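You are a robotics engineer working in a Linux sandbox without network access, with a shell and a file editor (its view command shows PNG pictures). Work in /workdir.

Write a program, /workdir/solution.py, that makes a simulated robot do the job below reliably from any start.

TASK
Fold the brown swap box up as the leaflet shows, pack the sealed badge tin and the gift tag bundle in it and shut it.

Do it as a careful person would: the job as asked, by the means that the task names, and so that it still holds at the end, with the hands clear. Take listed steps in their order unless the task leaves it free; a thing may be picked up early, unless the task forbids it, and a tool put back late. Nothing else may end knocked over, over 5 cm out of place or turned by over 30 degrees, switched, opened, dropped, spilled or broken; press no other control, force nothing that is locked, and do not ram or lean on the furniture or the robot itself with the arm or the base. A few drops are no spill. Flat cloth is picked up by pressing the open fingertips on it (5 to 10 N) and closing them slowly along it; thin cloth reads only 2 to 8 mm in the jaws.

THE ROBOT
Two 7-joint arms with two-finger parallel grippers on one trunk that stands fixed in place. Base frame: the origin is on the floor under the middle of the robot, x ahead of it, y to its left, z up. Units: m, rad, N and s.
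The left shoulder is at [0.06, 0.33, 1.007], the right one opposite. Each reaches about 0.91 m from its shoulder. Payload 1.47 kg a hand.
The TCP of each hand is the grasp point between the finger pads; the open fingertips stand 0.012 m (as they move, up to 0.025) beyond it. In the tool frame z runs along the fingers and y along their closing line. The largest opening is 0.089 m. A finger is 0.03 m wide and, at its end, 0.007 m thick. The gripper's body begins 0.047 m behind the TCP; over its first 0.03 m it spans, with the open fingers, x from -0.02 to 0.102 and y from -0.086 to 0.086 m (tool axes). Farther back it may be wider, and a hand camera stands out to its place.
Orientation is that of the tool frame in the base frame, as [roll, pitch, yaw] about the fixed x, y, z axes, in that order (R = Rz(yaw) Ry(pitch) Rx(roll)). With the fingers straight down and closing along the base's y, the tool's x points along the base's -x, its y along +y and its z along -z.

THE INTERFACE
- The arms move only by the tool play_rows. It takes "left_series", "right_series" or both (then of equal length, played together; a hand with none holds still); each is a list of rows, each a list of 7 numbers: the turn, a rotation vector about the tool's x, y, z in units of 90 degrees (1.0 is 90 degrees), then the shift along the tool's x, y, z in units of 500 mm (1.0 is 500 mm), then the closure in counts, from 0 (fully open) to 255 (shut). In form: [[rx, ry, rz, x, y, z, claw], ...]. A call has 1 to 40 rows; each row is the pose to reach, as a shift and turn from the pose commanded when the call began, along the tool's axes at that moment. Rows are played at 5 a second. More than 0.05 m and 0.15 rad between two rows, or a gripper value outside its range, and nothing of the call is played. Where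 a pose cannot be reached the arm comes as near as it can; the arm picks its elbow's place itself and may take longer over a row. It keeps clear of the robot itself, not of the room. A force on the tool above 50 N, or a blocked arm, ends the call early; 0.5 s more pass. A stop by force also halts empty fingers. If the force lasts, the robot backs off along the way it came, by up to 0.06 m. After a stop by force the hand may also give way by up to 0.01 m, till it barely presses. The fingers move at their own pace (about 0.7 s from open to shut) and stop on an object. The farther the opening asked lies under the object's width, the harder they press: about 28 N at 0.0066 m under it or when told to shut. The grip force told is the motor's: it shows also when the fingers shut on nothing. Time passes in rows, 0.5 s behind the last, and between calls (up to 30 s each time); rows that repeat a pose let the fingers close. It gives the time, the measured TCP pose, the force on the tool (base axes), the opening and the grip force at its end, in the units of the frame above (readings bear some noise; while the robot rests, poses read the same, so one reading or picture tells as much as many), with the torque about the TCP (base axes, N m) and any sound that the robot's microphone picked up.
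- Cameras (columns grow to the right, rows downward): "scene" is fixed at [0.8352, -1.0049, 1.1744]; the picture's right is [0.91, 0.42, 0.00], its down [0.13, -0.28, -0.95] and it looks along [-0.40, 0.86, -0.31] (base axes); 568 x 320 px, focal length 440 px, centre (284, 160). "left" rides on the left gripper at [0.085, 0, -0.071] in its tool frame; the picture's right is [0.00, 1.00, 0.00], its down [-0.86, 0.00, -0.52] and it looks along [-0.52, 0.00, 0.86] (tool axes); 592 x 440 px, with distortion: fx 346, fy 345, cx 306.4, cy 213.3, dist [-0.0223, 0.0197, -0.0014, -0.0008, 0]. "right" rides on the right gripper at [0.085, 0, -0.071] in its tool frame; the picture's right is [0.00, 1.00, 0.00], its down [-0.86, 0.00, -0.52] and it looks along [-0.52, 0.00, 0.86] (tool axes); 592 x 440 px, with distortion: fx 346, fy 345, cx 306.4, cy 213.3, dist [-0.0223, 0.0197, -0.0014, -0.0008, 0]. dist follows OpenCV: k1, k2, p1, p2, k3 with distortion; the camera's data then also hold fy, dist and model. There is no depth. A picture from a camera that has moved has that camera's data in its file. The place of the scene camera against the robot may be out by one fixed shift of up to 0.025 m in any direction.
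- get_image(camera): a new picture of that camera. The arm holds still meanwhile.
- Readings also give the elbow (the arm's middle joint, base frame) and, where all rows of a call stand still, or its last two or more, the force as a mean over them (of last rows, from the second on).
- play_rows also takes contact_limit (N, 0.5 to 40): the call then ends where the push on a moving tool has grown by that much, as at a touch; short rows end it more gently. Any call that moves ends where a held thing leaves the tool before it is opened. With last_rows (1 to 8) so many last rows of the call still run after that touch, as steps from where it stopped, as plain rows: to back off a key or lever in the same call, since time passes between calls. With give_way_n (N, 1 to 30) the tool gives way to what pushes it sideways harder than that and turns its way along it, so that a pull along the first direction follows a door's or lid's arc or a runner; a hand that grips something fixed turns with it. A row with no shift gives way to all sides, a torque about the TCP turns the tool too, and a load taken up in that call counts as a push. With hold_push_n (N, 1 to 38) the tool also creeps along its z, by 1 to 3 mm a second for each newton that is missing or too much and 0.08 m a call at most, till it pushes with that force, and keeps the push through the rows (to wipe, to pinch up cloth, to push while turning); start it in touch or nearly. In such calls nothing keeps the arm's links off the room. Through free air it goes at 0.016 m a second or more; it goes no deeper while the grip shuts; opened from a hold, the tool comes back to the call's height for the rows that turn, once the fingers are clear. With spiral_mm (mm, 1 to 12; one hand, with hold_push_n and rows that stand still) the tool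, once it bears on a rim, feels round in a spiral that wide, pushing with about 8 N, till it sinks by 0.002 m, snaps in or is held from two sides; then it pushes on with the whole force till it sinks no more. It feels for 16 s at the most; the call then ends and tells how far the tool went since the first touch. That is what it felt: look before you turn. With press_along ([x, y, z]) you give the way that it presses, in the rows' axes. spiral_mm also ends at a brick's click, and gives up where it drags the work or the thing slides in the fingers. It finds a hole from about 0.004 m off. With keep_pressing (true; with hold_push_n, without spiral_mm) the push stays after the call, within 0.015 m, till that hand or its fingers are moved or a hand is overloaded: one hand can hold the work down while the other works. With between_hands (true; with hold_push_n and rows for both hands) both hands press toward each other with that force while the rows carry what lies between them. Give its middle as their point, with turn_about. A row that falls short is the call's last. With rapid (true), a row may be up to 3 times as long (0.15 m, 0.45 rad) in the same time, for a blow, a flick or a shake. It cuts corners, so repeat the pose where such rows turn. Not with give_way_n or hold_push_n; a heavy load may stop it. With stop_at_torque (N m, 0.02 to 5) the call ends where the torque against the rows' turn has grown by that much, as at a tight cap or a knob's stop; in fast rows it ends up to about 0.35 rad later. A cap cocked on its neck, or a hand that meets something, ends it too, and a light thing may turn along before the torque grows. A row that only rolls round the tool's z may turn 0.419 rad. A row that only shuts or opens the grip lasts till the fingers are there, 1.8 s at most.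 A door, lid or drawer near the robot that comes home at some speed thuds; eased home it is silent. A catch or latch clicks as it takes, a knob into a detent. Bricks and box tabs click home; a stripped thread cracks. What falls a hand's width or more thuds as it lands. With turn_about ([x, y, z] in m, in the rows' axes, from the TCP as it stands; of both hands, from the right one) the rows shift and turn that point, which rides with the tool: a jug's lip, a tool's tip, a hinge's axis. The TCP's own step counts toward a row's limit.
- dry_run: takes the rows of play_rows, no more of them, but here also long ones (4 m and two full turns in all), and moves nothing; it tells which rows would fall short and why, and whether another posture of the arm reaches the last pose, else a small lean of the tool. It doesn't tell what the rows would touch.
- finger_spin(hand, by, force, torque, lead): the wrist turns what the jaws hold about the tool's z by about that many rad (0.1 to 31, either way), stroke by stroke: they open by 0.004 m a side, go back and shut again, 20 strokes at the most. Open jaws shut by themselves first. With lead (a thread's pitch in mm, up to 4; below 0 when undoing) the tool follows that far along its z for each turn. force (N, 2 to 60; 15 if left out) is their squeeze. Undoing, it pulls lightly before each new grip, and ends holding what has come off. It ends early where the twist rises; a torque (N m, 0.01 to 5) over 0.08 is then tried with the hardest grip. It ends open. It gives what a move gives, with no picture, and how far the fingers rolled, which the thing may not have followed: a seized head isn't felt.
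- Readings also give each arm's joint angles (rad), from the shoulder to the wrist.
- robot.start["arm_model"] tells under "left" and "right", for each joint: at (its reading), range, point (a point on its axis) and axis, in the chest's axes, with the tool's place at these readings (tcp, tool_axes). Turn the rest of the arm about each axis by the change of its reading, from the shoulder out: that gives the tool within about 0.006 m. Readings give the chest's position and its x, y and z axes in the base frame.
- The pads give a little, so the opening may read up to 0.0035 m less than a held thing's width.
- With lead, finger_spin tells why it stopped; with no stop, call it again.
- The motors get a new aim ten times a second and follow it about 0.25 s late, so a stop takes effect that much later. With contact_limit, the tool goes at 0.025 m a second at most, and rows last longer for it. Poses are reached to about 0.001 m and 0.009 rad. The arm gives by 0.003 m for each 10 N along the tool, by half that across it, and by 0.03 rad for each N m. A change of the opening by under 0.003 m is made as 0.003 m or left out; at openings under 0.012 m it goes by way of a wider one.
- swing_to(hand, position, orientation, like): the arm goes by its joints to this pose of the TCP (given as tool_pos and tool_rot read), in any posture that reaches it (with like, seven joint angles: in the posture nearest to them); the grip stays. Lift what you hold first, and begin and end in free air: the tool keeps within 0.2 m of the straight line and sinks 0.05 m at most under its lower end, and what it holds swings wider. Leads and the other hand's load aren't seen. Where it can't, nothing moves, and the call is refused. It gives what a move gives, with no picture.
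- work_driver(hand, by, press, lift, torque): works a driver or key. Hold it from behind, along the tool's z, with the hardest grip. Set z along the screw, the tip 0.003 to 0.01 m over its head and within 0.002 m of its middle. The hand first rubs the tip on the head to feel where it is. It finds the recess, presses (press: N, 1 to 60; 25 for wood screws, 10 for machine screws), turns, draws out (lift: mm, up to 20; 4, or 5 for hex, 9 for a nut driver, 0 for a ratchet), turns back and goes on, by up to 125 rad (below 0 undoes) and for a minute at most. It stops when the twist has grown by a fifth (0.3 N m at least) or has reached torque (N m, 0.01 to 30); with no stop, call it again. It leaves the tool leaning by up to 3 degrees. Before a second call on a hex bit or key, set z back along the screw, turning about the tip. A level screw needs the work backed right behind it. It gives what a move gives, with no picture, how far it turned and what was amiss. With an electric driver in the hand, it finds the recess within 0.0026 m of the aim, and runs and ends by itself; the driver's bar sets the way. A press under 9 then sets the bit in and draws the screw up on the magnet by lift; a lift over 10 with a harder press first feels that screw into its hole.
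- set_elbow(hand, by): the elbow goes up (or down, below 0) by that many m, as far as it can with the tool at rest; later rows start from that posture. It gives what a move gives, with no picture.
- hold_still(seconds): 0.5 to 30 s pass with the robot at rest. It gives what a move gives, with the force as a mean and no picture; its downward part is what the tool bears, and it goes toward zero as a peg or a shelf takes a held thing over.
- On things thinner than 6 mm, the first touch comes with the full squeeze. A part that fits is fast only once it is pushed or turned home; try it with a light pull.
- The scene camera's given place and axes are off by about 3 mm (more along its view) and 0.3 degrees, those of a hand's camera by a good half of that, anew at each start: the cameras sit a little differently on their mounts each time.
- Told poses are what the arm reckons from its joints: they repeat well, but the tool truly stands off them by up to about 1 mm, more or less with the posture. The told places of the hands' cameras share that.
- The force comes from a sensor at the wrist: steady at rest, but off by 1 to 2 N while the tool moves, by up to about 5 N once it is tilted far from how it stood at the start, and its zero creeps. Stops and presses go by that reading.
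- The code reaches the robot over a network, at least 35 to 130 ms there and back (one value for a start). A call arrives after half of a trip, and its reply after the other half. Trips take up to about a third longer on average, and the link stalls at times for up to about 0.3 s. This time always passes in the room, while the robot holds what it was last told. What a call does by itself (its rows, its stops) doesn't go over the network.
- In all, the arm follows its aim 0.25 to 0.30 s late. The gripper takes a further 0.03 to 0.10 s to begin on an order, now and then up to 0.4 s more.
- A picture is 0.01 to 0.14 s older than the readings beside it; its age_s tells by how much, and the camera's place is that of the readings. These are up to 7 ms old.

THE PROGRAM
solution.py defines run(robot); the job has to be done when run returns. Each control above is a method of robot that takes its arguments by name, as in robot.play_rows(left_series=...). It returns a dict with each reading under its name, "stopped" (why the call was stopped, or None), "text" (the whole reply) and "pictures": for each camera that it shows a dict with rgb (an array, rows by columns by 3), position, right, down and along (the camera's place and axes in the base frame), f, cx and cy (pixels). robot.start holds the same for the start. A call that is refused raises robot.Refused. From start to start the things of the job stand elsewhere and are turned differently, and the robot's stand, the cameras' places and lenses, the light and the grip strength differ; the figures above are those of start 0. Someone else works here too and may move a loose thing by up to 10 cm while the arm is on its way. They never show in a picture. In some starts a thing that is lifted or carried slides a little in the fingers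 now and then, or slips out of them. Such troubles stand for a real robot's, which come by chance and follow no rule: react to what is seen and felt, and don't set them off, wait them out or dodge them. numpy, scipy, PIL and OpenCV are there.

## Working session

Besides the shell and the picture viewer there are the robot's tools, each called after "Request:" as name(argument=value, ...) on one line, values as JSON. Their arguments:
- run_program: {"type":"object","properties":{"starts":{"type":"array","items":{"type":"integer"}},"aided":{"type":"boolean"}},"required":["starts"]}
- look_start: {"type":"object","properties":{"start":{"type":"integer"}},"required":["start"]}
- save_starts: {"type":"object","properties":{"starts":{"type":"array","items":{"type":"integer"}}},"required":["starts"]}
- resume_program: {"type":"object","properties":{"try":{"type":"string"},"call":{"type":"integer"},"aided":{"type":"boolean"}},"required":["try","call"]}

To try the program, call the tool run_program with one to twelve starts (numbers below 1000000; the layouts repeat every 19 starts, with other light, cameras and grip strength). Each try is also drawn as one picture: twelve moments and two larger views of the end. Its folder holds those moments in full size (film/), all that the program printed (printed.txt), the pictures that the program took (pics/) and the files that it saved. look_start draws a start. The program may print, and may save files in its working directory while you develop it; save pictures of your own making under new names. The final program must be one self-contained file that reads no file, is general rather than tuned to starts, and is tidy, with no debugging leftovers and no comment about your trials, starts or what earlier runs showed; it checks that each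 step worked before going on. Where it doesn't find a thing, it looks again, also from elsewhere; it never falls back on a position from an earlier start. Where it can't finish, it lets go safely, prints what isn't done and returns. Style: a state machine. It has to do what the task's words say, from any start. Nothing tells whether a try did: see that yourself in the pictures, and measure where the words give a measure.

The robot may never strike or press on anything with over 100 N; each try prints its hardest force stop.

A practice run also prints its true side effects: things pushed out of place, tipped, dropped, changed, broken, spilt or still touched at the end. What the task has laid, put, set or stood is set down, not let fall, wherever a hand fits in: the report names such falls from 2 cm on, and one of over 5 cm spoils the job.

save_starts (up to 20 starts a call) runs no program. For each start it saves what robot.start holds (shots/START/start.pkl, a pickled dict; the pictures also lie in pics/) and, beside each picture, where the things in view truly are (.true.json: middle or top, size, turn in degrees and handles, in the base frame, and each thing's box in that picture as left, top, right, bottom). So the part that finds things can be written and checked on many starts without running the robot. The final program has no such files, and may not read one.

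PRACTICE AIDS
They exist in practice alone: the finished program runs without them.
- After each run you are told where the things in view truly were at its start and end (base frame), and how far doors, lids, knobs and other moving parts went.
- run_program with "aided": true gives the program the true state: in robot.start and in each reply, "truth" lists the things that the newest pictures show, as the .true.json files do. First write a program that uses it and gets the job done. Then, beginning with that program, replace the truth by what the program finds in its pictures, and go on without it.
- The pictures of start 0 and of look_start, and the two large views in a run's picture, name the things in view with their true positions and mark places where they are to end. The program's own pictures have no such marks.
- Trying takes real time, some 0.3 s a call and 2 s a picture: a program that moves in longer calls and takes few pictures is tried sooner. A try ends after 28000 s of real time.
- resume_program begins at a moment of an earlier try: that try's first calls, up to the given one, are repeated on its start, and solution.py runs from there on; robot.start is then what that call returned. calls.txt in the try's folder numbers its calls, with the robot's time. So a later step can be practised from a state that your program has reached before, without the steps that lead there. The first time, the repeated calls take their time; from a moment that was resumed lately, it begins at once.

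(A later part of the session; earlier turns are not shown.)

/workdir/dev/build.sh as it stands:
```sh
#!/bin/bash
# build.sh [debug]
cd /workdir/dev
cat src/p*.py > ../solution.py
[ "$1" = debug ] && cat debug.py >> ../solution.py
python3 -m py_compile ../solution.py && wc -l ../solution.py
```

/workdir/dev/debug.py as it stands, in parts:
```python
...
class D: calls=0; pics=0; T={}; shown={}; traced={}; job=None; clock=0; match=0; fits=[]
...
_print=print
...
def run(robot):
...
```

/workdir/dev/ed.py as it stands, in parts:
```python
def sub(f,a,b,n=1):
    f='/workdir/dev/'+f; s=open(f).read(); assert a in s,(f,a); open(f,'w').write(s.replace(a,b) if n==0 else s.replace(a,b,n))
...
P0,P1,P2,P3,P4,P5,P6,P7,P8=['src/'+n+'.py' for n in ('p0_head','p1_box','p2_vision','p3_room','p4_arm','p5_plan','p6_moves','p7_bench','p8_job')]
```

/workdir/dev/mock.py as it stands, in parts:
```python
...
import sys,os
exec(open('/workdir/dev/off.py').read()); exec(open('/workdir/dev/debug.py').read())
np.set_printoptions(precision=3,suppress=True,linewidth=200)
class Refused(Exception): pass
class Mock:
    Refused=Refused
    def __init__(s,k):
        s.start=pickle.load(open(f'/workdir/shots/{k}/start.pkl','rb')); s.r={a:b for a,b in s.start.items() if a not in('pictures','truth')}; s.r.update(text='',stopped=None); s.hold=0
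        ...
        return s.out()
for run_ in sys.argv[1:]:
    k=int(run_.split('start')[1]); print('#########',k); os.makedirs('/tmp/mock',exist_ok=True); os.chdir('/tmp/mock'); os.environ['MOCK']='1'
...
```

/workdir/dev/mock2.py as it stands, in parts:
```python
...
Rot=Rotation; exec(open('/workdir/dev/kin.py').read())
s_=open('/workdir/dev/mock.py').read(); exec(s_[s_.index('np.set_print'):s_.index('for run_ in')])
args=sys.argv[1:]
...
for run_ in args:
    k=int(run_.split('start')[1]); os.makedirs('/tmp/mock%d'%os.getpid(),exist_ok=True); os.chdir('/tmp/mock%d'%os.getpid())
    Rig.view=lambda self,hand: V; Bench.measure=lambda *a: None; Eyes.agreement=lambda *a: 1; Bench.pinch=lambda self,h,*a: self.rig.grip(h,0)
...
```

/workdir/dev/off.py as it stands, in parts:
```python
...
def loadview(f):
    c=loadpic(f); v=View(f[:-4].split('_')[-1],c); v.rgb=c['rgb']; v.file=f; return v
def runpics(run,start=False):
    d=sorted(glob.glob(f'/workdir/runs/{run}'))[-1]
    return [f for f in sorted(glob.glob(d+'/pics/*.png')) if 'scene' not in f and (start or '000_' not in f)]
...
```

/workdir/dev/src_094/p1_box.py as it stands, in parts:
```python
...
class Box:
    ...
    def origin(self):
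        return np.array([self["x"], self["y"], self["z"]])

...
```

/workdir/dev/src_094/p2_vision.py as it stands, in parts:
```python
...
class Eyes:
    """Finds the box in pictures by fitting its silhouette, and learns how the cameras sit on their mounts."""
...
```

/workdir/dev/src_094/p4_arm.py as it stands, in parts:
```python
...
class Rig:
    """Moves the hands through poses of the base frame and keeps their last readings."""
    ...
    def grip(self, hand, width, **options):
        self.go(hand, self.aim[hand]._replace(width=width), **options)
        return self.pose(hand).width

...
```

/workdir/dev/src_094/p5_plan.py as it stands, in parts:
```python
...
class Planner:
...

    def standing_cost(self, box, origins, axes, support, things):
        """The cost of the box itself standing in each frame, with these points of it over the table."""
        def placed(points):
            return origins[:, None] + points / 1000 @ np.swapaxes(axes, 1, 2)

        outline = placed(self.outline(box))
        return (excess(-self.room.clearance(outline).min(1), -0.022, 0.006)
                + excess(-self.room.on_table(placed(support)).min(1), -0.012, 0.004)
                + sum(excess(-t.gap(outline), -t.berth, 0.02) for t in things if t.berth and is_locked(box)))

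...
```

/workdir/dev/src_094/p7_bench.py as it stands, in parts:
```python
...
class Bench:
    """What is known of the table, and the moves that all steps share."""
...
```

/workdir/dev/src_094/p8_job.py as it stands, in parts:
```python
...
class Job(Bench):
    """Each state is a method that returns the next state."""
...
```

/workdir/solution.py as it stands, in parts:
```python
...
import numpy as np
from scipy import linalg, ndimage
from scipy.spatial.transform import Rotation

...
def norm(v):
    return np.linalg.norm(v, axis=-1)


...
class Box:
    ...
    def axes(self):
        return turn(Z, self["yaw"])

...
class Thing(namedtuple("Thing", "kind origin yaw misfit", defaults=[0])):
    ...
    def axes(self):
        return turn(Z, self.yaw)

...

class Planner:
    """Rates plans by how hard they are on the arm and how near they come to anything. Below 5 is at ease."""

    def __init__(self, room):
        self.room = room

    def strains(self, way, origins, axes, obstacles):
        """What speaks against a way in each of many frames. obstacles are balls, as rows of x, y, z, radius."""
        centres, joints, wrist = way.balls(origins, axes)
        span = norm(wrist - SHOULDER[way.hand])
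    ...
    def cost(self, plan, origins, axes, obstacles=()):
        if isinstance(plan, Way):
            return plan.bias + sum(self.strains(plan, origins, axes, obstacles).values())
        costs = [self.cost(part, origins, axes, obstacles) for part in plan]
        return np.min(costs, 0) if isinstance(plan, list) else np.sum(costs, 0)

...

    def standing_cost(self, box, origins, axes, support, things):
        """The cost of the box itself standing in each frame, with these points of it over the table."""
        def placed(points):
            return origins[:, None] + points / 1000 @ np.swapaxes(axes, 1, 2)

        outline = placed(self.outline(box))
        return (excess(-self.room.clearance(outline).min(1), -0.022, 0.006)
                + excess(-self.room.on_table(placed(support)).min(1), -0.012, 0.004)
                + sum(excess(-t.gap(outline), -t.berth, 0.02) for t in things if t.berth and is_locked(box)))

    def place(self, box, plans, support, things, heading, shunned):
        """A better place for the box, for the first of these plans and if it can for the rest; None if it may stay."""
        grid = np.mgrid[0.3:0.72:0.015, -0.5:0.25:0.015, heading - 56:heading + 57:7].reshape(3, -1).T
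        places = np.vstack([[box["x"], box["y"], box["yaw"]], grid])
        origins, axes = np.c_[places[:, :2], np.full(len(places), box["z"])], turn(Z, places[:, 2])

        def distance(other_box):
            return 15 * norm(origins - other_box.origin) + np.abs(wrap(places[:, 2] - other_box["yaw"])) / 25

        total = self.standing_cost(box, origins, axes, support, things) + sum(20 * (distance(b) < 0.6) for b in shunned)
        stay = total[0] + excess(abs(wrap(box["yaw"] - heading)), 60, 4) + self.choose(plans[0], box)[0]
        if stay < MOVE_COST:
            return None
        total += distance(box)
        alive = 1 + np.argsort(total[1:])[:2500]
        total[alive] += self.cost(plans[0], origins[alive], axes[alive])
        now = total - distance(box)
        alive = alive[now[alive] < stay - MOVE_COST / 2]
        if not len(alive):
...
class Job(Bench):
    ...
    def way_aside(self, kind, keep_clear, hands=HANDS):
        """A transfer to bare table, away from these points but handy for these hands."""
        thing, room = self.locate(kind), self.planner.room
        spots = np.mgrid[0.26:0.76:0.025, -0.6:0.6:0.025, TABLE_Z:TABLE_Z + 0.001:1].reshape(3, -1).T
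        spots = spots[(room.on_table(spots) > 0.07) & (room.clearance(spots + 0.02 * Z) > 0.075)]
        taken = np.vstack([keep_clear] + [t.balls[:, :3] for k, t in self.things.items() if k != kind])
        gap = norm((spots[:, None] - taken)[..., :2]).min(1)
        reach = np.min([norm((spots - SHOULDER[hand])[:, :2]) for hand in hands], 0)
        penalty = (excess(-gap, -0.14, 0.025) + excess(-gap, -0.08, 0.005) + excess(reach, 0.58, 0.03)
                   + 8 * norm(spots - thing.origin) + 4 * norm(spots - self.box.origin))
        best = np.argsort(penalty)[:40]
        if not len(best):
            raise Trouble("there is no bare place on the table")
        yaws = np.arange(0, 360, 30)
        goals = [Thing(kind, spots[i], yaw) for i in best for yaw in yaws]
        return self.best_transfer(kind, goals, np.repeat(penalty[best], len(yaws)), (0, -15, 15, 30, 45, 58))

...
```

```bash
cd /workdir/dev; cat debug.py
```

```text
# ================= DEBUG (never part of the final program)
import json, pickle, time, os, traceback
RESUME = None; STEPS = None; ONCE = False
#CONFIG
NAME={'left side':'side-','right side':'side+','left front ear':'front ear-','right front ear':'front ear+','left back ear':'back ear-','right back ear':'back ear+','front wall':'front','wall top':'rim','inner wall':'inner','back wall':'back','lid':'lid','left lid wing':'wing-','right lid wing':'wing+','lid flap':'flap'}
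SH={'side-':'S-','side+':'S+','front ear-':'FE-','front ear+':'FE+','back ear-':'BE-','back ear+':'BE+','front':'FW','rim':'WT','inner':'IW','back':'BW','lid':'LID','wing-':'W-','wing+':'W+','flap':'FL'}
class D: calls=0; pics=0; T={}; shown={}; traced={}; job=None; clock=0; match=0; fits=[]
def truebox():
    T=D.T
    if 'brown swap box' not in T: return None
    b=T['brown swap box']; c=np.array(b['centre']); a=np.radians(b['yaw'])
    loc={'left side':(-76.5,0),'right side':(76.5,0),'front wall':(0,-76.5),'back wall':(0,76.5)}
    A=[(0,0)];B=[c[:2]]
    for n,l in loc.items():
        if 'brown swap box '+n in D.now: A.append(l);B.append(T['brown swap box '+n]['pivot'][:2])
    A=np.array(A)/1000;B=np.array(B); ma=A.mean(0);mb=B.mean(0)
    if len(A)>=4:
        a0=A-ma;b0=B-mb; a2=np.arctan2((a0[:,0]*b0[:,1]-a0[:,1]*b0[:,0]).sum(),(a0*b0).sum()); a+=0.5*((a2-a+np.pi)%(2*np.pi)-np.pi)
    o=mb-turn(Z,np.degrees(a))[:2,:2]@ma
    return Box(o[0],o[1],np.degrees(a),**{v:T['brown swap box '+k]['now'] for k,v in NAME.items() if 'brown swap box '+k in T})
def changed():
    tb=truebox()
    if tb is None: return ''
    o=[]
    for n in SH:
        if abs(tb[n]-D.shown.get(n,0))>2.5: o.append(f'{SH[n]}={tb[n]:.0f}'); D.shown[n]=tb[n]
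    if D.job.box is not None:
        e=tb.to_box(D.job.box.origin); y=wrap(D.job.box['yaw']-tb['yaw'])
        if norm(e[:2])>2 or abs(y)>1.5: o.append(f'off({e[0]:.0f},{e[1]:.0f},{y:.0f})')
    return ' '.join(o)
def log(*a):
    with open('log.txt','a') as f: print(f'[{D.calls}]',*a,file=f)
    if os.environ.get('MOCK'): _print(f'[{D.calls}]',*a,flush=True)
_print=print
def print(*a,**k):
    if 'file' in k: return _print(*a,**k)
    with open('log.txt','a') as f: _print(*a,file=f)
    _print(*[str(x)[:110] for x in a],flush=True)
def trace(control,k,r):
    tb=truebox() or D.job.box
    if tb is None or control=='get_image': return
    hands=[h for h in HANDS if h+'_series' in k or k.get('hand')==h]; o=[]
    for h in HANDS:
        if h in hands or h in D.job.busy:
            R=Rotation.from_euler('xyz',r[h+'_tool_rot']).as_matrix(); w=r[h+'_width']*1000; p=np.array(r[h+'_tool_pos'])+R[:,2]*tip_length(min(w,OPEN))
            o.append(f"{h[0].upper() if h in hands else h[0]}{np.round(tb.to_box(p)).astype(int).tolist()} w{w:.0f} F{np.round(np.array(r[h+'_wrist_force'])@tb.axes).astype(int).tolist()}".replace(', ',','))
    opt=' '.join(f'{a[:7]}={b}' for a,b in k.items() if a in('hold_push_n','contact_limit','keep_pressing'))
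    now={n:round(tb[n]) for n in SH}; ch=' '.join(f'{SH[n]}={v}' for n,v in now.items() if abs(v-D.traced.get(n,0))>1); D.traced.update({n:v for n,v in now.items() if abs(v-D.traced.get(n,0))>1})
    pos=(round(tb['x']*1000),round(tb['y']*1000),round(tb['yaw']))
    if np.abs(np.array(pos)-D.traced.get('pos',0)).max()>1: D.traced['pos']=pos; ch+=f' @{pos}'
    with open('trace.txt','a') as f: _print(D.calls,control[:4],opt,*o,ch,(r.get('stopped') or '')[:40],file=f)
def patch(cls,name):
    def deco(f):
        old=getattr(cls,name); setattr(cls,name,lambda self,*a,**k: f(old,self,*a,**k))
    return deco
@patch(Rig,'call')
def _(old,self,control,**k):
    r=old(self,control,**k); D.calls+=1; D.clock=r.get('clock',D.clock)
    if r.get('truth'): D.now={t['name']:t for t in r['truth']}; D.T.update(D.now)
    trace(control,k,r)
    for l in r['text'].splitlines():
        if 'heard' in l or 'out of reach' in l: log('   *',l[:160])
    if r.get('stopped') and 'as much as' not in r['stopped']: log('   !!',r['stopped'][:140])
    return r
@patch(Rig,'view')
def _(old,self,hand):
    v=old(self,hand); D.pics+=1; v.index=D.pics; v.call=D.calls; v.arm=arm_balls(other(hand),[self.pose(other(hand))])[0].tolist(); return v
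@patch(Eyes,'fit')
def _(old,self,*a,**k):
    r=old(self,*a,**k); D.match=r[1]; D.fits.append(r); return r
@patch(Eyes,'agreement')
def _(old,self,*a,**k):
    r=old(self,*a,**k)
    if r<0.93: log(f'   agreement {r:.2f}')
    return r
@patch(Bench,'measure')
def _(old,self,views,creases,guesses=()):
    prior=self.box; D.fits=[]
    try: old(self,views,creases,guesses)
    finally:
        tb=truebox(); b=self.box; D.match=max([f[1] for f in D.fits if f[0] is b] or [-max([f[1] for f in D.fits] or [0])])
        with open('measures.jsonl','a') as f: f.write(json.dumps({'call':D.calls,'views':[(v.index,v.hand,v.call) for v in views],'prior':prior.state,'guesses':list(guesses),'arms':[v.arm for v in views],'creases':{k:[float(x) for x in v] for k,v in creases.items()},'fixed':list(self.fixed),'truth':tb and tb.state,'got':b.state,'error':{h:e.tolist() for h,e in self.eyes.error.items()}},default=float)+'\n')
        if tb:
            e=tb.to_box(b.origin)
            log(f"  see {'+'.join(v.hand[0]+str(v.index) for v in views)} m={D.match:.2f} err({e[0]:.1f},{e[1]:.1f},{wrap(b['yaw']-tb['yaw']):.1f})",*[f'{SH[n]} {b[n]:.0f}/{tb[n]:.0f}' for n in SH if n in creases or abs(b[n]-tb[n])>7])
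        else: log(f"  see {'+'.join(v.hand[0]+str(v.index) for v in views)} m={D.match:.2f} ({b['x']:.3f},{b['y']:.3f},{b['yaw']:.0f})",*[f'{SH[n]} {b[n]:.0f}' for n in creases])
def force(self,h): return np.round(self.rig.force(h)@self.box.axes).astype(int).tolist()
@patch(Bench,'follow')
def _(old,self,way,name,*a,**k):
    r=old(self,way,name,*a,**k); c=changed(); f=force(self,way.hand)
    if c or norm(np.array(f))>8: log('   ',way.hand[0],name,f,c)
    return r
@patch(Bench,'lift_edge')
def _(old,self,way,*a):
    r=old(self,way,*a); log('    edge',changed()); return r
@patch(Bench,'pinch')
def _(old,self,hand,*a):
    try: old(self,hand,*a)
    finally: log(f'    pinch {self.rig.pose(hand).width:.1f}',changed())
def flat(p): return [p] if isinstance(p,Way) else [w for q in p for w in flat(q)]
def explain(pl,plan,frame,obs=()):
    c,ch=pl.choose(plan,frame,obs); o=[]
    for i,w in enumerate(flat(ch)):
        t=pl.strains(w,frame.origin[None],frame.axes[None],obs); t={k:round(float(v[0])) for k,v in t.items() if v[0]>1.5}
        if t: o.append(f"{i}{w.hand[0]}:{list(w.legs)[min(1,len(w.legs)-1)]}"+str(t).replace("'",''))
    return c,' '.join(o)
@patch(Bench,'choose')
def _(old,self,plan,frame,obstacles=(),limit=60):
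    r=old(self,plan,frame,obstacles,np.inf); c,why=explain(self.planner,r,frame,obstacles)
    if isinstance(r,Way) and hasattr(r,'stop'):
        if r.stop: log(f"    via {r.hand} {r.stop.p.round(2)} direct cost {self.planner.choose(plan[0],frame)[0]:.0f} -> {c:.0f}",why)
        return r
    if c>5: log(f'    cost {c:.0f}',why)
    if c>limit: raise Trouble('there is no room for this move')
    return r
def things_err(self):
    o=[]
    for k,n in (('tags','gift tag bundle'),('tin','sealed badge tin')):
        if k in self.things and n in D.T:
            t=self.things[k]; e=(t.origin-D.T[n]['centre'])*1000
            if norm(e[:2])>4 or D.T[n]['tilt']>5: o.append(f"{k} err({e[0]:.0f},{e[1]:.0f}) tilt {D.T[n]['tilt']}")
        elif k not in self.things: o.append(k+' unknown')
    return o
for _n in ('drag','slide'):
    @patch(Job,_n)
    def _(old,self,goal,n=_n):
        b=self.box; log(f"  {n} ({b['x']:.3f},{b['y']:.3f},{b['yaw']:.0f}) -> ({goal['x']:.3f},{goal['y']:.3f},{goal['yaw']:.0f})"); old(self,goal)
@patch(Job,'transfer')
def _(old,self,choose):
    def ch():
        t=time.process_time(); cost,way,thing,goal=r=choose()
        log(f'  transfer {thing.kind} {way.hand} tilt {way.tilt} cost {cost:.1f} {np.round(thing.origin[:2],3)} {thing.yaw:.0f} -> {np.round(goal.origin[:2],3)} {goal.yaw:.0f} ({time.process_time()-t:.0f}s)',explain(self.planner,way,thing,self.around(thing.kind))[1],'|',explain(self.planner,way,goal)[1]); return r
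    old(self,ch); log('    done',*things_err(self))
@patch(Job,'sight')
def _(old,self,view,thing,z):
    s=old(self,view,thing,z); log('    sight',s and (np.round((s.origin-thing.origin)[:2]*1000).tolist(),round(s.yaw-thing.yaw),round(s.misfit))); return s
@patch(Rig,'press')
def _(old,self,hand,force,*a,**k):
    p=self.aim[hand].p; old(self,hand,force,*a,**k)
    if k.get('keep_pressing'):
        c=changed(); dz=(self.aim[hand].p-p)[2]*1000
        if abs(dz)>4 or '=' in c: log(f'    press {force} dz {dz:.1f} Fz {self.force(hand)[2]:.0f}',c)
KEEP=('hands','heading','slot_side','troubles','moves','before','finished','carrying','packed','busy','parked','fixed')
def dump(self,state):
    if self.box is None or not self.hands: return
    if not os.path.exists('room.pkl'): pickle.dump({k:(v.astype(np.float16) if v.ndim==3 else v) for k,v in self.planner.room.__dict__.items()},open('room.pkl','wb'))
    d={k:getattr(self,k) for k in KEEP if hasattr(self,k)}
    d.update(state=state,todo=len(self.todo),box=self.box.state,things={k:tuple(t) for k,t in self.things.items()},error=self.eyes.error,doubt=self.eyes.doubt,tints=self.rig.tints,aim={h:tuple(p) for h,p in self.rig.aim.items()},T=D.T,shown=D.shown,pics=D.pics,clicks=self.rig.clicks)
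    pickle.dump(d,open(f'job_{D.calls}.pkl','wb'))
for _n in ('survey','arrange','work','inspect','recover','finish'):
    @patch(Job,_n)
    def _(old,self,n=_n):
        if n in ('arrange','inspect'): dump(self,n)
        if n=='work': log(f'== {self.todo[0].name}  t={D.clock:.0f}',*things_err(self))
        if n in ('recover','finish'): log('==',n,changed())
        if n=='arrange' and (ONCE and self.troubles or STEPS and len(self.todo)<=D.first-STEPS) or n=='recover' and ONCE: log('stop',changed()); return State.END
        t=time.process_time(); r=old(self)
        if n=='survey':
            b=self.box; tb=truebox(); log(f"survey m={D.match:.2f} ({b['x']:.3f},{b['y']:.3f},{b['yaw']:.0f})",tb and np.round(tb.to_box(b.origin)[:2],1),*things_err(self))
        if n=='finish' and truebox(): tb=truebox(); log('final',*[f'{SH[n]}={tb[n]:.0f}' for n in SH],f't={D.clock:.0f}')
        return r
#EXPERIMENT
def run(robot):
    job=D.job=Job(robot); D.now={t['name']:t for t in robot.start.get('truth') or []}; D.T.update(D.now)
    D.first=len(job.todo)
    if not RESUME: return job.run()
    if 'arm_model' not in robot.start: robot.start.update({k:v for k,v in pickle.load(open('/workdir/shots/0/start.pkl','rb')).items() if k in('arm_model','chest position')})
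    folder,call=RESUME; d=pickle.load(open(f'/workdir/runs/{folder}/job_{call}.pkl','rb')); D.calls=call
    room=Room.__new__(Room); room.__dict__.update({k:(v.astype(float) if v.ndim==3 else v) for k,v in pickle.load(open(f'/workdir/runs/{folder}/room.pkl','rb')).items()})
    job.planner=Planner(room); job.todo=job.todo[-d['todo']:]; job.box=Box(**d['box']); job.things={k:Thing(*t) for k,t in d['things'].items()}
    job.eyes.error=d['error']; job.eyes.doubt=d.get('doubt',job.eyes.doubt/4); job.rig.tints=d.get('tints',{}); job.rig.aim={h:Pose(*p) for h,p in d['aim'].items()}; job.rig.clicks=d['clicks']; D.T={**d['T'],**D.T}; D.shown=d['shown']; D.pics=d['pics']
    for k in KEEP:
        if k in d: setattr(job,k,d[k])
    D.first=len(job.todo); job.troubles=0
    json.dump({'pics':D.pics},open('first.json','w'))
    if 'experiment' in globals(): return experiment(job)
    job.survey=lambda: State[d['state'].upper()]
    job.run()
```

```bash
cd /workdir/dev; cat off.py | head -30; cat > mem.py <<'EOF'
# peak memory by state, on the kinematic mock
import sys,os,resource,tracemalloc
exec(open('/workdir/dev/off.py').read()); exec(open('/workdir/dev/debug.py').read())
s_=open('/workdir/dev/mock.py').read(); exec(s_[s_.index('np.set_print'):s_.index('for run_ in')])
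OUT=[]
def log(*a):
    t=' '.join(map(str,a))
    if any(w in t for w in('transfer','slide (','drag (','cost')): OUT.append(t.split('(')[0]+t[t.find('('):] if 'transfer' not in t else re.sub(r'\(\d+s\)','',t))
PEAK={}
def watch(cls,n):
    old=getattr(cls,n)
    def f(self,*a,**k):
        base=tracemalloc.get_traced_memory()[0]; tracemalloc.reset_peak()
        try: return old(self,*a,**k)
        finally: PEAK[n]=max(PEAK.get(n,0),(tracemalloc.get_traced_memory()[1]-base)/1e6)
    setattr(cls,n,f)
for c,n in ((Planner,'standing_cost'),(Planner,'cost'),(Room,'__init__'),(Eyes,'search'),(Eyes,'fit'),(Job,'drag')): watch(c,n)
run_=sys.argv[1]; k=int(run_.split('start')[1]); os.makedirs('/tmp/mock%d'%os.getpid(),exist_ok=True); os.chdir('/tmp/mock%d'%os.getpid())
V=[loadview(f) for f in runpics(run_)[:8]]; it=iter(V)
def view(self,hand):
    v=next(it,V[0]) if not D.job.hands else V[0]; v.index=0; v.call=0; return v
Rig.view=view; Bench.measure=lambda *a: None; Eyes.agreement=lambda *a: 1; Bench.pinch=lambda self,h,*a: self.rig.grip(h,0)
Job.sight=lambda self,h,t,z: t._replace(origin=np.r_[t.origin[:2],z])
Job._st=Job.spot_things; Job.spot_things=lambda self,v,k: set() if self.hands else Job._st(self,v,k)
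_print('rss before',resource.getrusage(0).ru_maxrss/1e3)
if os.environ.get('TM'): tracemalloc.start()
t=time.process_time(); run(Mock(k%19))
_print('cpu',round(time.process_time()-t),'rss',resource.getrusage(0).ru_maxrss/1e3,{k:round(v) for k,v in PEAK.items()})
open(sys.argv[2],'w').write('\n'.join(OUT))
EOF
export OPENBLAS_NUM_THREADS=1; (TM=1 python3 mem.py 096_start62 /tmp/a62.txt &  python3 mem.py 096_start59 /tmp/a59.txt; wait) 2>&1 | tail -20
```

```text
import sys,glob,json,time,pickle
from PIL import Image
SRC='/workdir/dev/src/'
exec(''.join(open(f).read() for f in sorted(glob.glob(SRC+'p*.py'))))
NAME={'left side':'side-','right side':'side+','left front ear':'front ear-','right front ear':'front ear+','left back ear':'back ear-','right back ear':'back ear+','front wall':'front','wall top':'rim','inner wall':'inner','back wall':'back','lid':'lid','left lid wing':'wing-','right lid wing':'wing+','lid flap':'flap'}
def loadpic(f):
    c=json.load(open(f[:-4]+'.json')); c['rgb']=np.array(Image.open(f).convert('RGB')); return c
def loadview(f):
    c=loadpic(f); v=View(f[:-4].split('_')[-1],c); v.rgb=c['rgb']; v.file=f; return v
def runpics(run,start=False):
    d=sorted(glob.glob(f'/workdir/runs/{run}'))[-1]
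    return [f for f in sorted(glob.glob(d+'/pics/*.png')) if 'scene' not in f and (start or '000_' not in f)]
def truebox(T):
    b=T['brown swap box']; c=np.array(b['centre']); a=np.radians(b['yaw'])
    loc={'left side':(-76.5,0),'right side':(76.5,0),'front wall':(0,-76.5),'back wall':(0,76.5)}
    A=[(0,0)];B=[c[:2]]
    for n,l in loc.items():
        if 'brown swap box '+n in T: A.append(l);B.append(T['brown swap box '+n]['pivot'][:2])
    A=np.array(A)/1000;B=np.array(B); ma=A.mean(0);mb=B.mean(0)
    if len(A)>=4:
        a0=A-ma;b0=B-mb; a2=np.arctan2((a0[:,0]*b0[:,1]-a0[:,1]*b0[:,0]).sum(),(a0*b0).sum()); a+=0.5*((a2-a+np.pi)%(2*np.pi)-np.pi)
    o=mb-turn(Z,np.degrees(a))[:2,:2]@ma
    return Box(o[0],o[1],np.degrees(a),**{v:T['brown swap box '+k]['now'] for k,v in NAME.items() if 'brown swap box '+k in T})
def overlay(eyes,v,box,reach=3,z=2):
    im=np.clip(np.exp(v.log)-4,0,255).astype(np.uint8); im[v.hidden]=im[v.hidden]//2+np.array([0,0,70],np.uint8)
    im=cv2.resize(im,None,fx=z,fy=z,interpolation=cv2.INTER_CUBIC)
    i,n,o=eyes.edges(v,box,reach); p=eyes.pixels(v,box.cloud())[i]
    for a,b in zip(p,o): cv2.circle(im,tuple(np.round((a+0.5)*z-0.5).astype(int).tolist()),1,(0,255,0) if abs(b)<1.5 else (255,0,0),-1)
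    return im
def tile(ims,cols,out='/workdir/pics/s.png',scale=1):
rss before 171.764
The box is folded, packed and shut.
cpu 102 rss 1559.216 {'cost': 0, 'search': 0, 'fit': 0, '__init__': 0, 'standing_cost': 0, 'drag': 0}
rss before 171.732
The box is folded, packed and shut.
cpu 195 rss 1568.66 {'cost': 444, 'search': 15, 'fit': 6, '__init__': 93, 'standing_cost': 1321, 'drag': 1}
```

```bash
cd /workdir/dev; cat ed.py; cat > /tmp/e.py <<'EOF'
exec(open('/workdir/dev/ed.py').read())
sub(P5,'''class Planner:
''','''def in_batches(rate, origins, axes, size=200):
    """Rate many frames a few at a time, to spare memory."""
    return np.concatenate([rate(origins[i:i + size], axes[i:i + size]) for i in range(0, len(origins), size)])


class Planner:
''')
sub(P5,'''            return plan.bias + sum(self.strains(plan, origins, axes, obstacles).values())
''','''            return plan.bias + in_batches(lambda *at: sum(self.strains(plan, *at, obstacles).values()), origins, axes)
''')
sub(P5,'''    def standing_cost(self, box, origins, axes, support, things):
''','''    def standing_cost(self, box, support, things, origins, axes):
''')
sub(P5,'''        total = self.standing_cost(box, origins, axes, support, things) + sum(20 * (distance(b) < 0.6) for b in shunned)
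''','''        total = in_batches(partial(self.standing_cost, box, support, things), origins, axes)
        total += sum(20 * (distance(b) < 0.6) for b in shunned)
''')
sub(P8,'''        gap = norm((spots[:, None] - taken)[..., :2]).min(1)
''','''        gap = spatial.KDTree(taken[:, :2]).query(spots[:, :2])[0]
''')
sub(P0,'from scipy import linalg, ndimage\n','from scipy import linalg, ndimage, spatial\n')
EOF
python3 /tmp/e.py; ./build.sh; awk 'length>120' ../solution.py; export OPENBLAS_NUM_THREADS=1; (TM=1 python3 mem.py 096_start62 /tmp/b62.txt &  python3 mem.py 096_start59 /tmp/b59.txt; wait) 2>&1 | tail -20; diff /tmp/a62.txt /tmp/b62.txt && diff /tmp/a59.txt /tmp/b59.txt && echo same; wc -l /tmp/b59.txt /tmp/b62.txt
```

```text
def sub(f,a,b,n=1):
    f='/workdir/dev/'+f; s=open(f).read(); assert a in s,(f,a); open(f,'w').write(s.replace(a,b) if n==0 else s.replace(a,b,n))
def cut(f,a,b,new):
    f='/workdir/dev/'+f; s=open(f).read(); i=s.index(a); j=s.index(b,i+1) if b else len(s); open(f,'w').write(s[:i]+new+s[j:])
P0,P1,P2,P3,P4,P5,P6,P7,P8=['src/'+n+'.py' for n in ('p0_head','p1_box','p2_vision','p3_room','p4_arm','p5_plan','p6_moves','p7_bench','p8_job')]
2327 ../solution.py
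rss before 171.88
The box is folded, packed and shut.
cpu 92 rss 322.048 {'cost': 0, 'search': 0, 'fit': 0, '__init__': 0, 'standing_cost': 0, 'drag': 0}
rss before 172.068
The box is folded, packed and shut.
cpu 194 rss 322.136 {'cost': 97, 'search': 15, 'fit': 6, '__init__': 93, 'standing_cost': 11, 'drag': 1}
same
   7 /tmp/b59.txt
   6 /tmp/b62.txt
  13 total
```

```bash
cd /workdir/dev; cat > fin.py <<'EOF'
# fin.py RUN : per start, the last picture that shows both things and the last picture of all
import sys; exec(open('/workdir/dev/off.py').read())
ims=[]
for d in sorted(glob.glob(f'/workdir/runs/{sys.argv[1]}_start*'),key=lambda d:int(d.split('start')[1])):
    if len(sys.argv)>2 and d.split('start')[1] not in sys.argv[2:]: continue
    fs=runpics(d.split('/')[-1]); both=None
    for f in fs[::-1][:14]:
        try: v=loadview(f)
        except Trouble: continue
        if v.red.sum()>600 and v.blue.sum()>300: both=f; break
    for f in (both or fs[-5],fs[-1]):
        im=np.array(Image.open(f).convert('RGB'))[10:370,90:530]; im=np.clip(im*(200/np.percentile(im,95)),0,255).astype(np.uint8)
        im=cv2.resize(im,None,fx=0.55,fy=0.55,interpolation=cv2.INTER_AREA)
        cv2.putText(im,d.split('start')[1]+' '+f.split('/')[-1][:-4],(3,14),0,0.45,(0,255,0),1); ims.append(im)
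while len(ims)%6: ims.append(0*ims[0])
Image.fromarray(np.vstack([np.hstack(ims[i:i+6]) for i in range(0,len(ims),6)])).save('/workdir/pics/s.png')
EOF
python3 fin.py 096; grep -n "^3[5-7][0-9] " ../runs/095_start40/trace.txt | cut -d: -f2 | cut -c1-200 | sed -n 1,30p
```

```text
350 play  L[0,84,59] w89 F[0,1,-1]  
351 play  L[-1,73,36] w64 F[0,2,3] S-=91 S+=89 FE-=88 FE+=86 BE-=92 BE+=88 
352 play hold_pu=10 keep_pr=True L[1,73,31] w65 F[0,1,7] S+=92 FE+=88 
353 swin  l[1,73,27] w66 F[0,1,10] R[-143,-20,258] w89 F[0,0,0] BE-=94 
355 swin  l[2,72,26] w66 F[0,2,10] R[40,-153,132] w89 F[0,0,0] BE-=96 
356 play  l[2,72,27] w66 F[0,1,10] R[39,-145,124] w42 F[0,0,0]  
357 play  l[2,72,26] w66 F[0,1,10] R[49,-140,78] w42 F[0,0,0]  
358 play  l[2,72,26] w66 F[0,1,10] R[49,-140,40] w42 F[0,0,0]  
359 play  l[1,72,26] w66 F[0,1,9] R[48,-63,31] w30 F[-1,-1,2] FE-=90 FE+=90 FW=90 WT=11 IW=115 
360 play  l[1,72,26] w66 F[1,1,9] R[49,-69,25] w16 F[-4,-2,12] BE+=90 WT=16 IW=138 
361 play  L[-1,73,59] w63 F[0,1,-1] r[49,-69,24] w16 F[-3,-1,10] BE-=81 BE+=76 WT=19 
362 play  L[-51,-78,58] w0 F[0,1,-1] r[49,-69,24] w16 F[-1,0,8] WT=21 IW=136 
363 play  L[-50,-78,53] w0 F[-2,2,8] r[49,-69,24] w16 F[-1,0,8]  
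364 play hold_pu=28 keep_pr=True L[-50,-79,52] w0 F[-10,6,29] r[50,-70,23] w16 F[1,-1,7] WT=26 IW=134 @(541, 144, 0) 
365 play  l[-51,-78,52] w0 F[-10,6,29] R[48,-72,23] w14 F[3,1,6] WT=32 IW=132 
366 play  l[-50,-78,52] w0 F[-8,5,28] R[47,-70,16] w15 F[-1,0,0] WT=36 IW=129 
367 play  l[-50,-76,50] w0 F[-6,6,26] R[46,-73,16] w10 F[1,-2,0] WT=55 IW=123 @(543, 142, 0) 
368 play  l[-50,-76,48] w0 F[-7,7,27] R[46,-71,17] w14 F[0,-3,0] S-=88 S+=88 WT=75 IW=96 
369 play  l[-50,-76,50] w0 F[0,0,2] R[46,-73,17] w9 F[1,0,-1] WT=72 IW=108 stopped in row 3 (left hand)
370 play  L[-65,-51,93] w0 F[0,1,-1] r[46,-73,17] w9 F[0,0,0]  
371 play  R[46,-68,18] w32 F[0,1,1] S-=86 S+=86 FW=88 WT=50 IW=99 @(543, 138, 0) 
372 play  R[42,-70,71] w31 F[0,1,-1] S-=83 S+=83 FE-=85 FE+=85 FW=68 WT=36 IW=75 @(546, 140, 0) 
373 play  R[32,-77,117] w31 F[0,0,0] S-=77 S+=77 FW=52 IW=73 
374 swin  R[-288,-696,292] w31 F[0,0,0]  
375 play  R[-288,-695,305] w89 F[0,0,0]  
376 play  L[-75,-44,121] w0 F[0,1,-1]  
377 swin  L[-149,75,244] w0 F[0,1,-1]  
378 play  L[-157,74,253] w89 F[0,1,-1]  
```

View /workdir/pics/s.png

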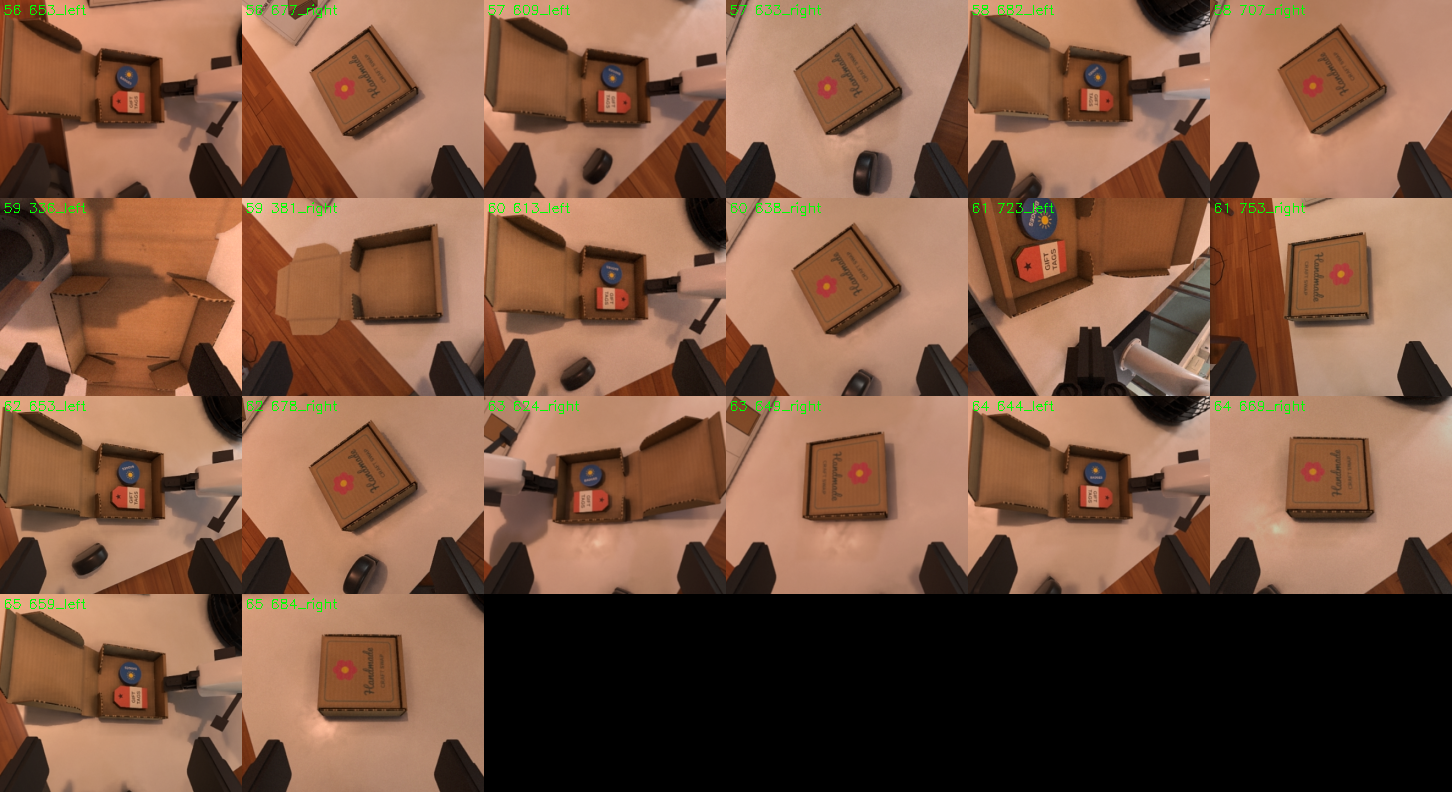

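```bash
cd /workdir/dev; ./build.sh; rm -rf src_097; cp -r src src_097
```

```text
2327 ../solution.py
```

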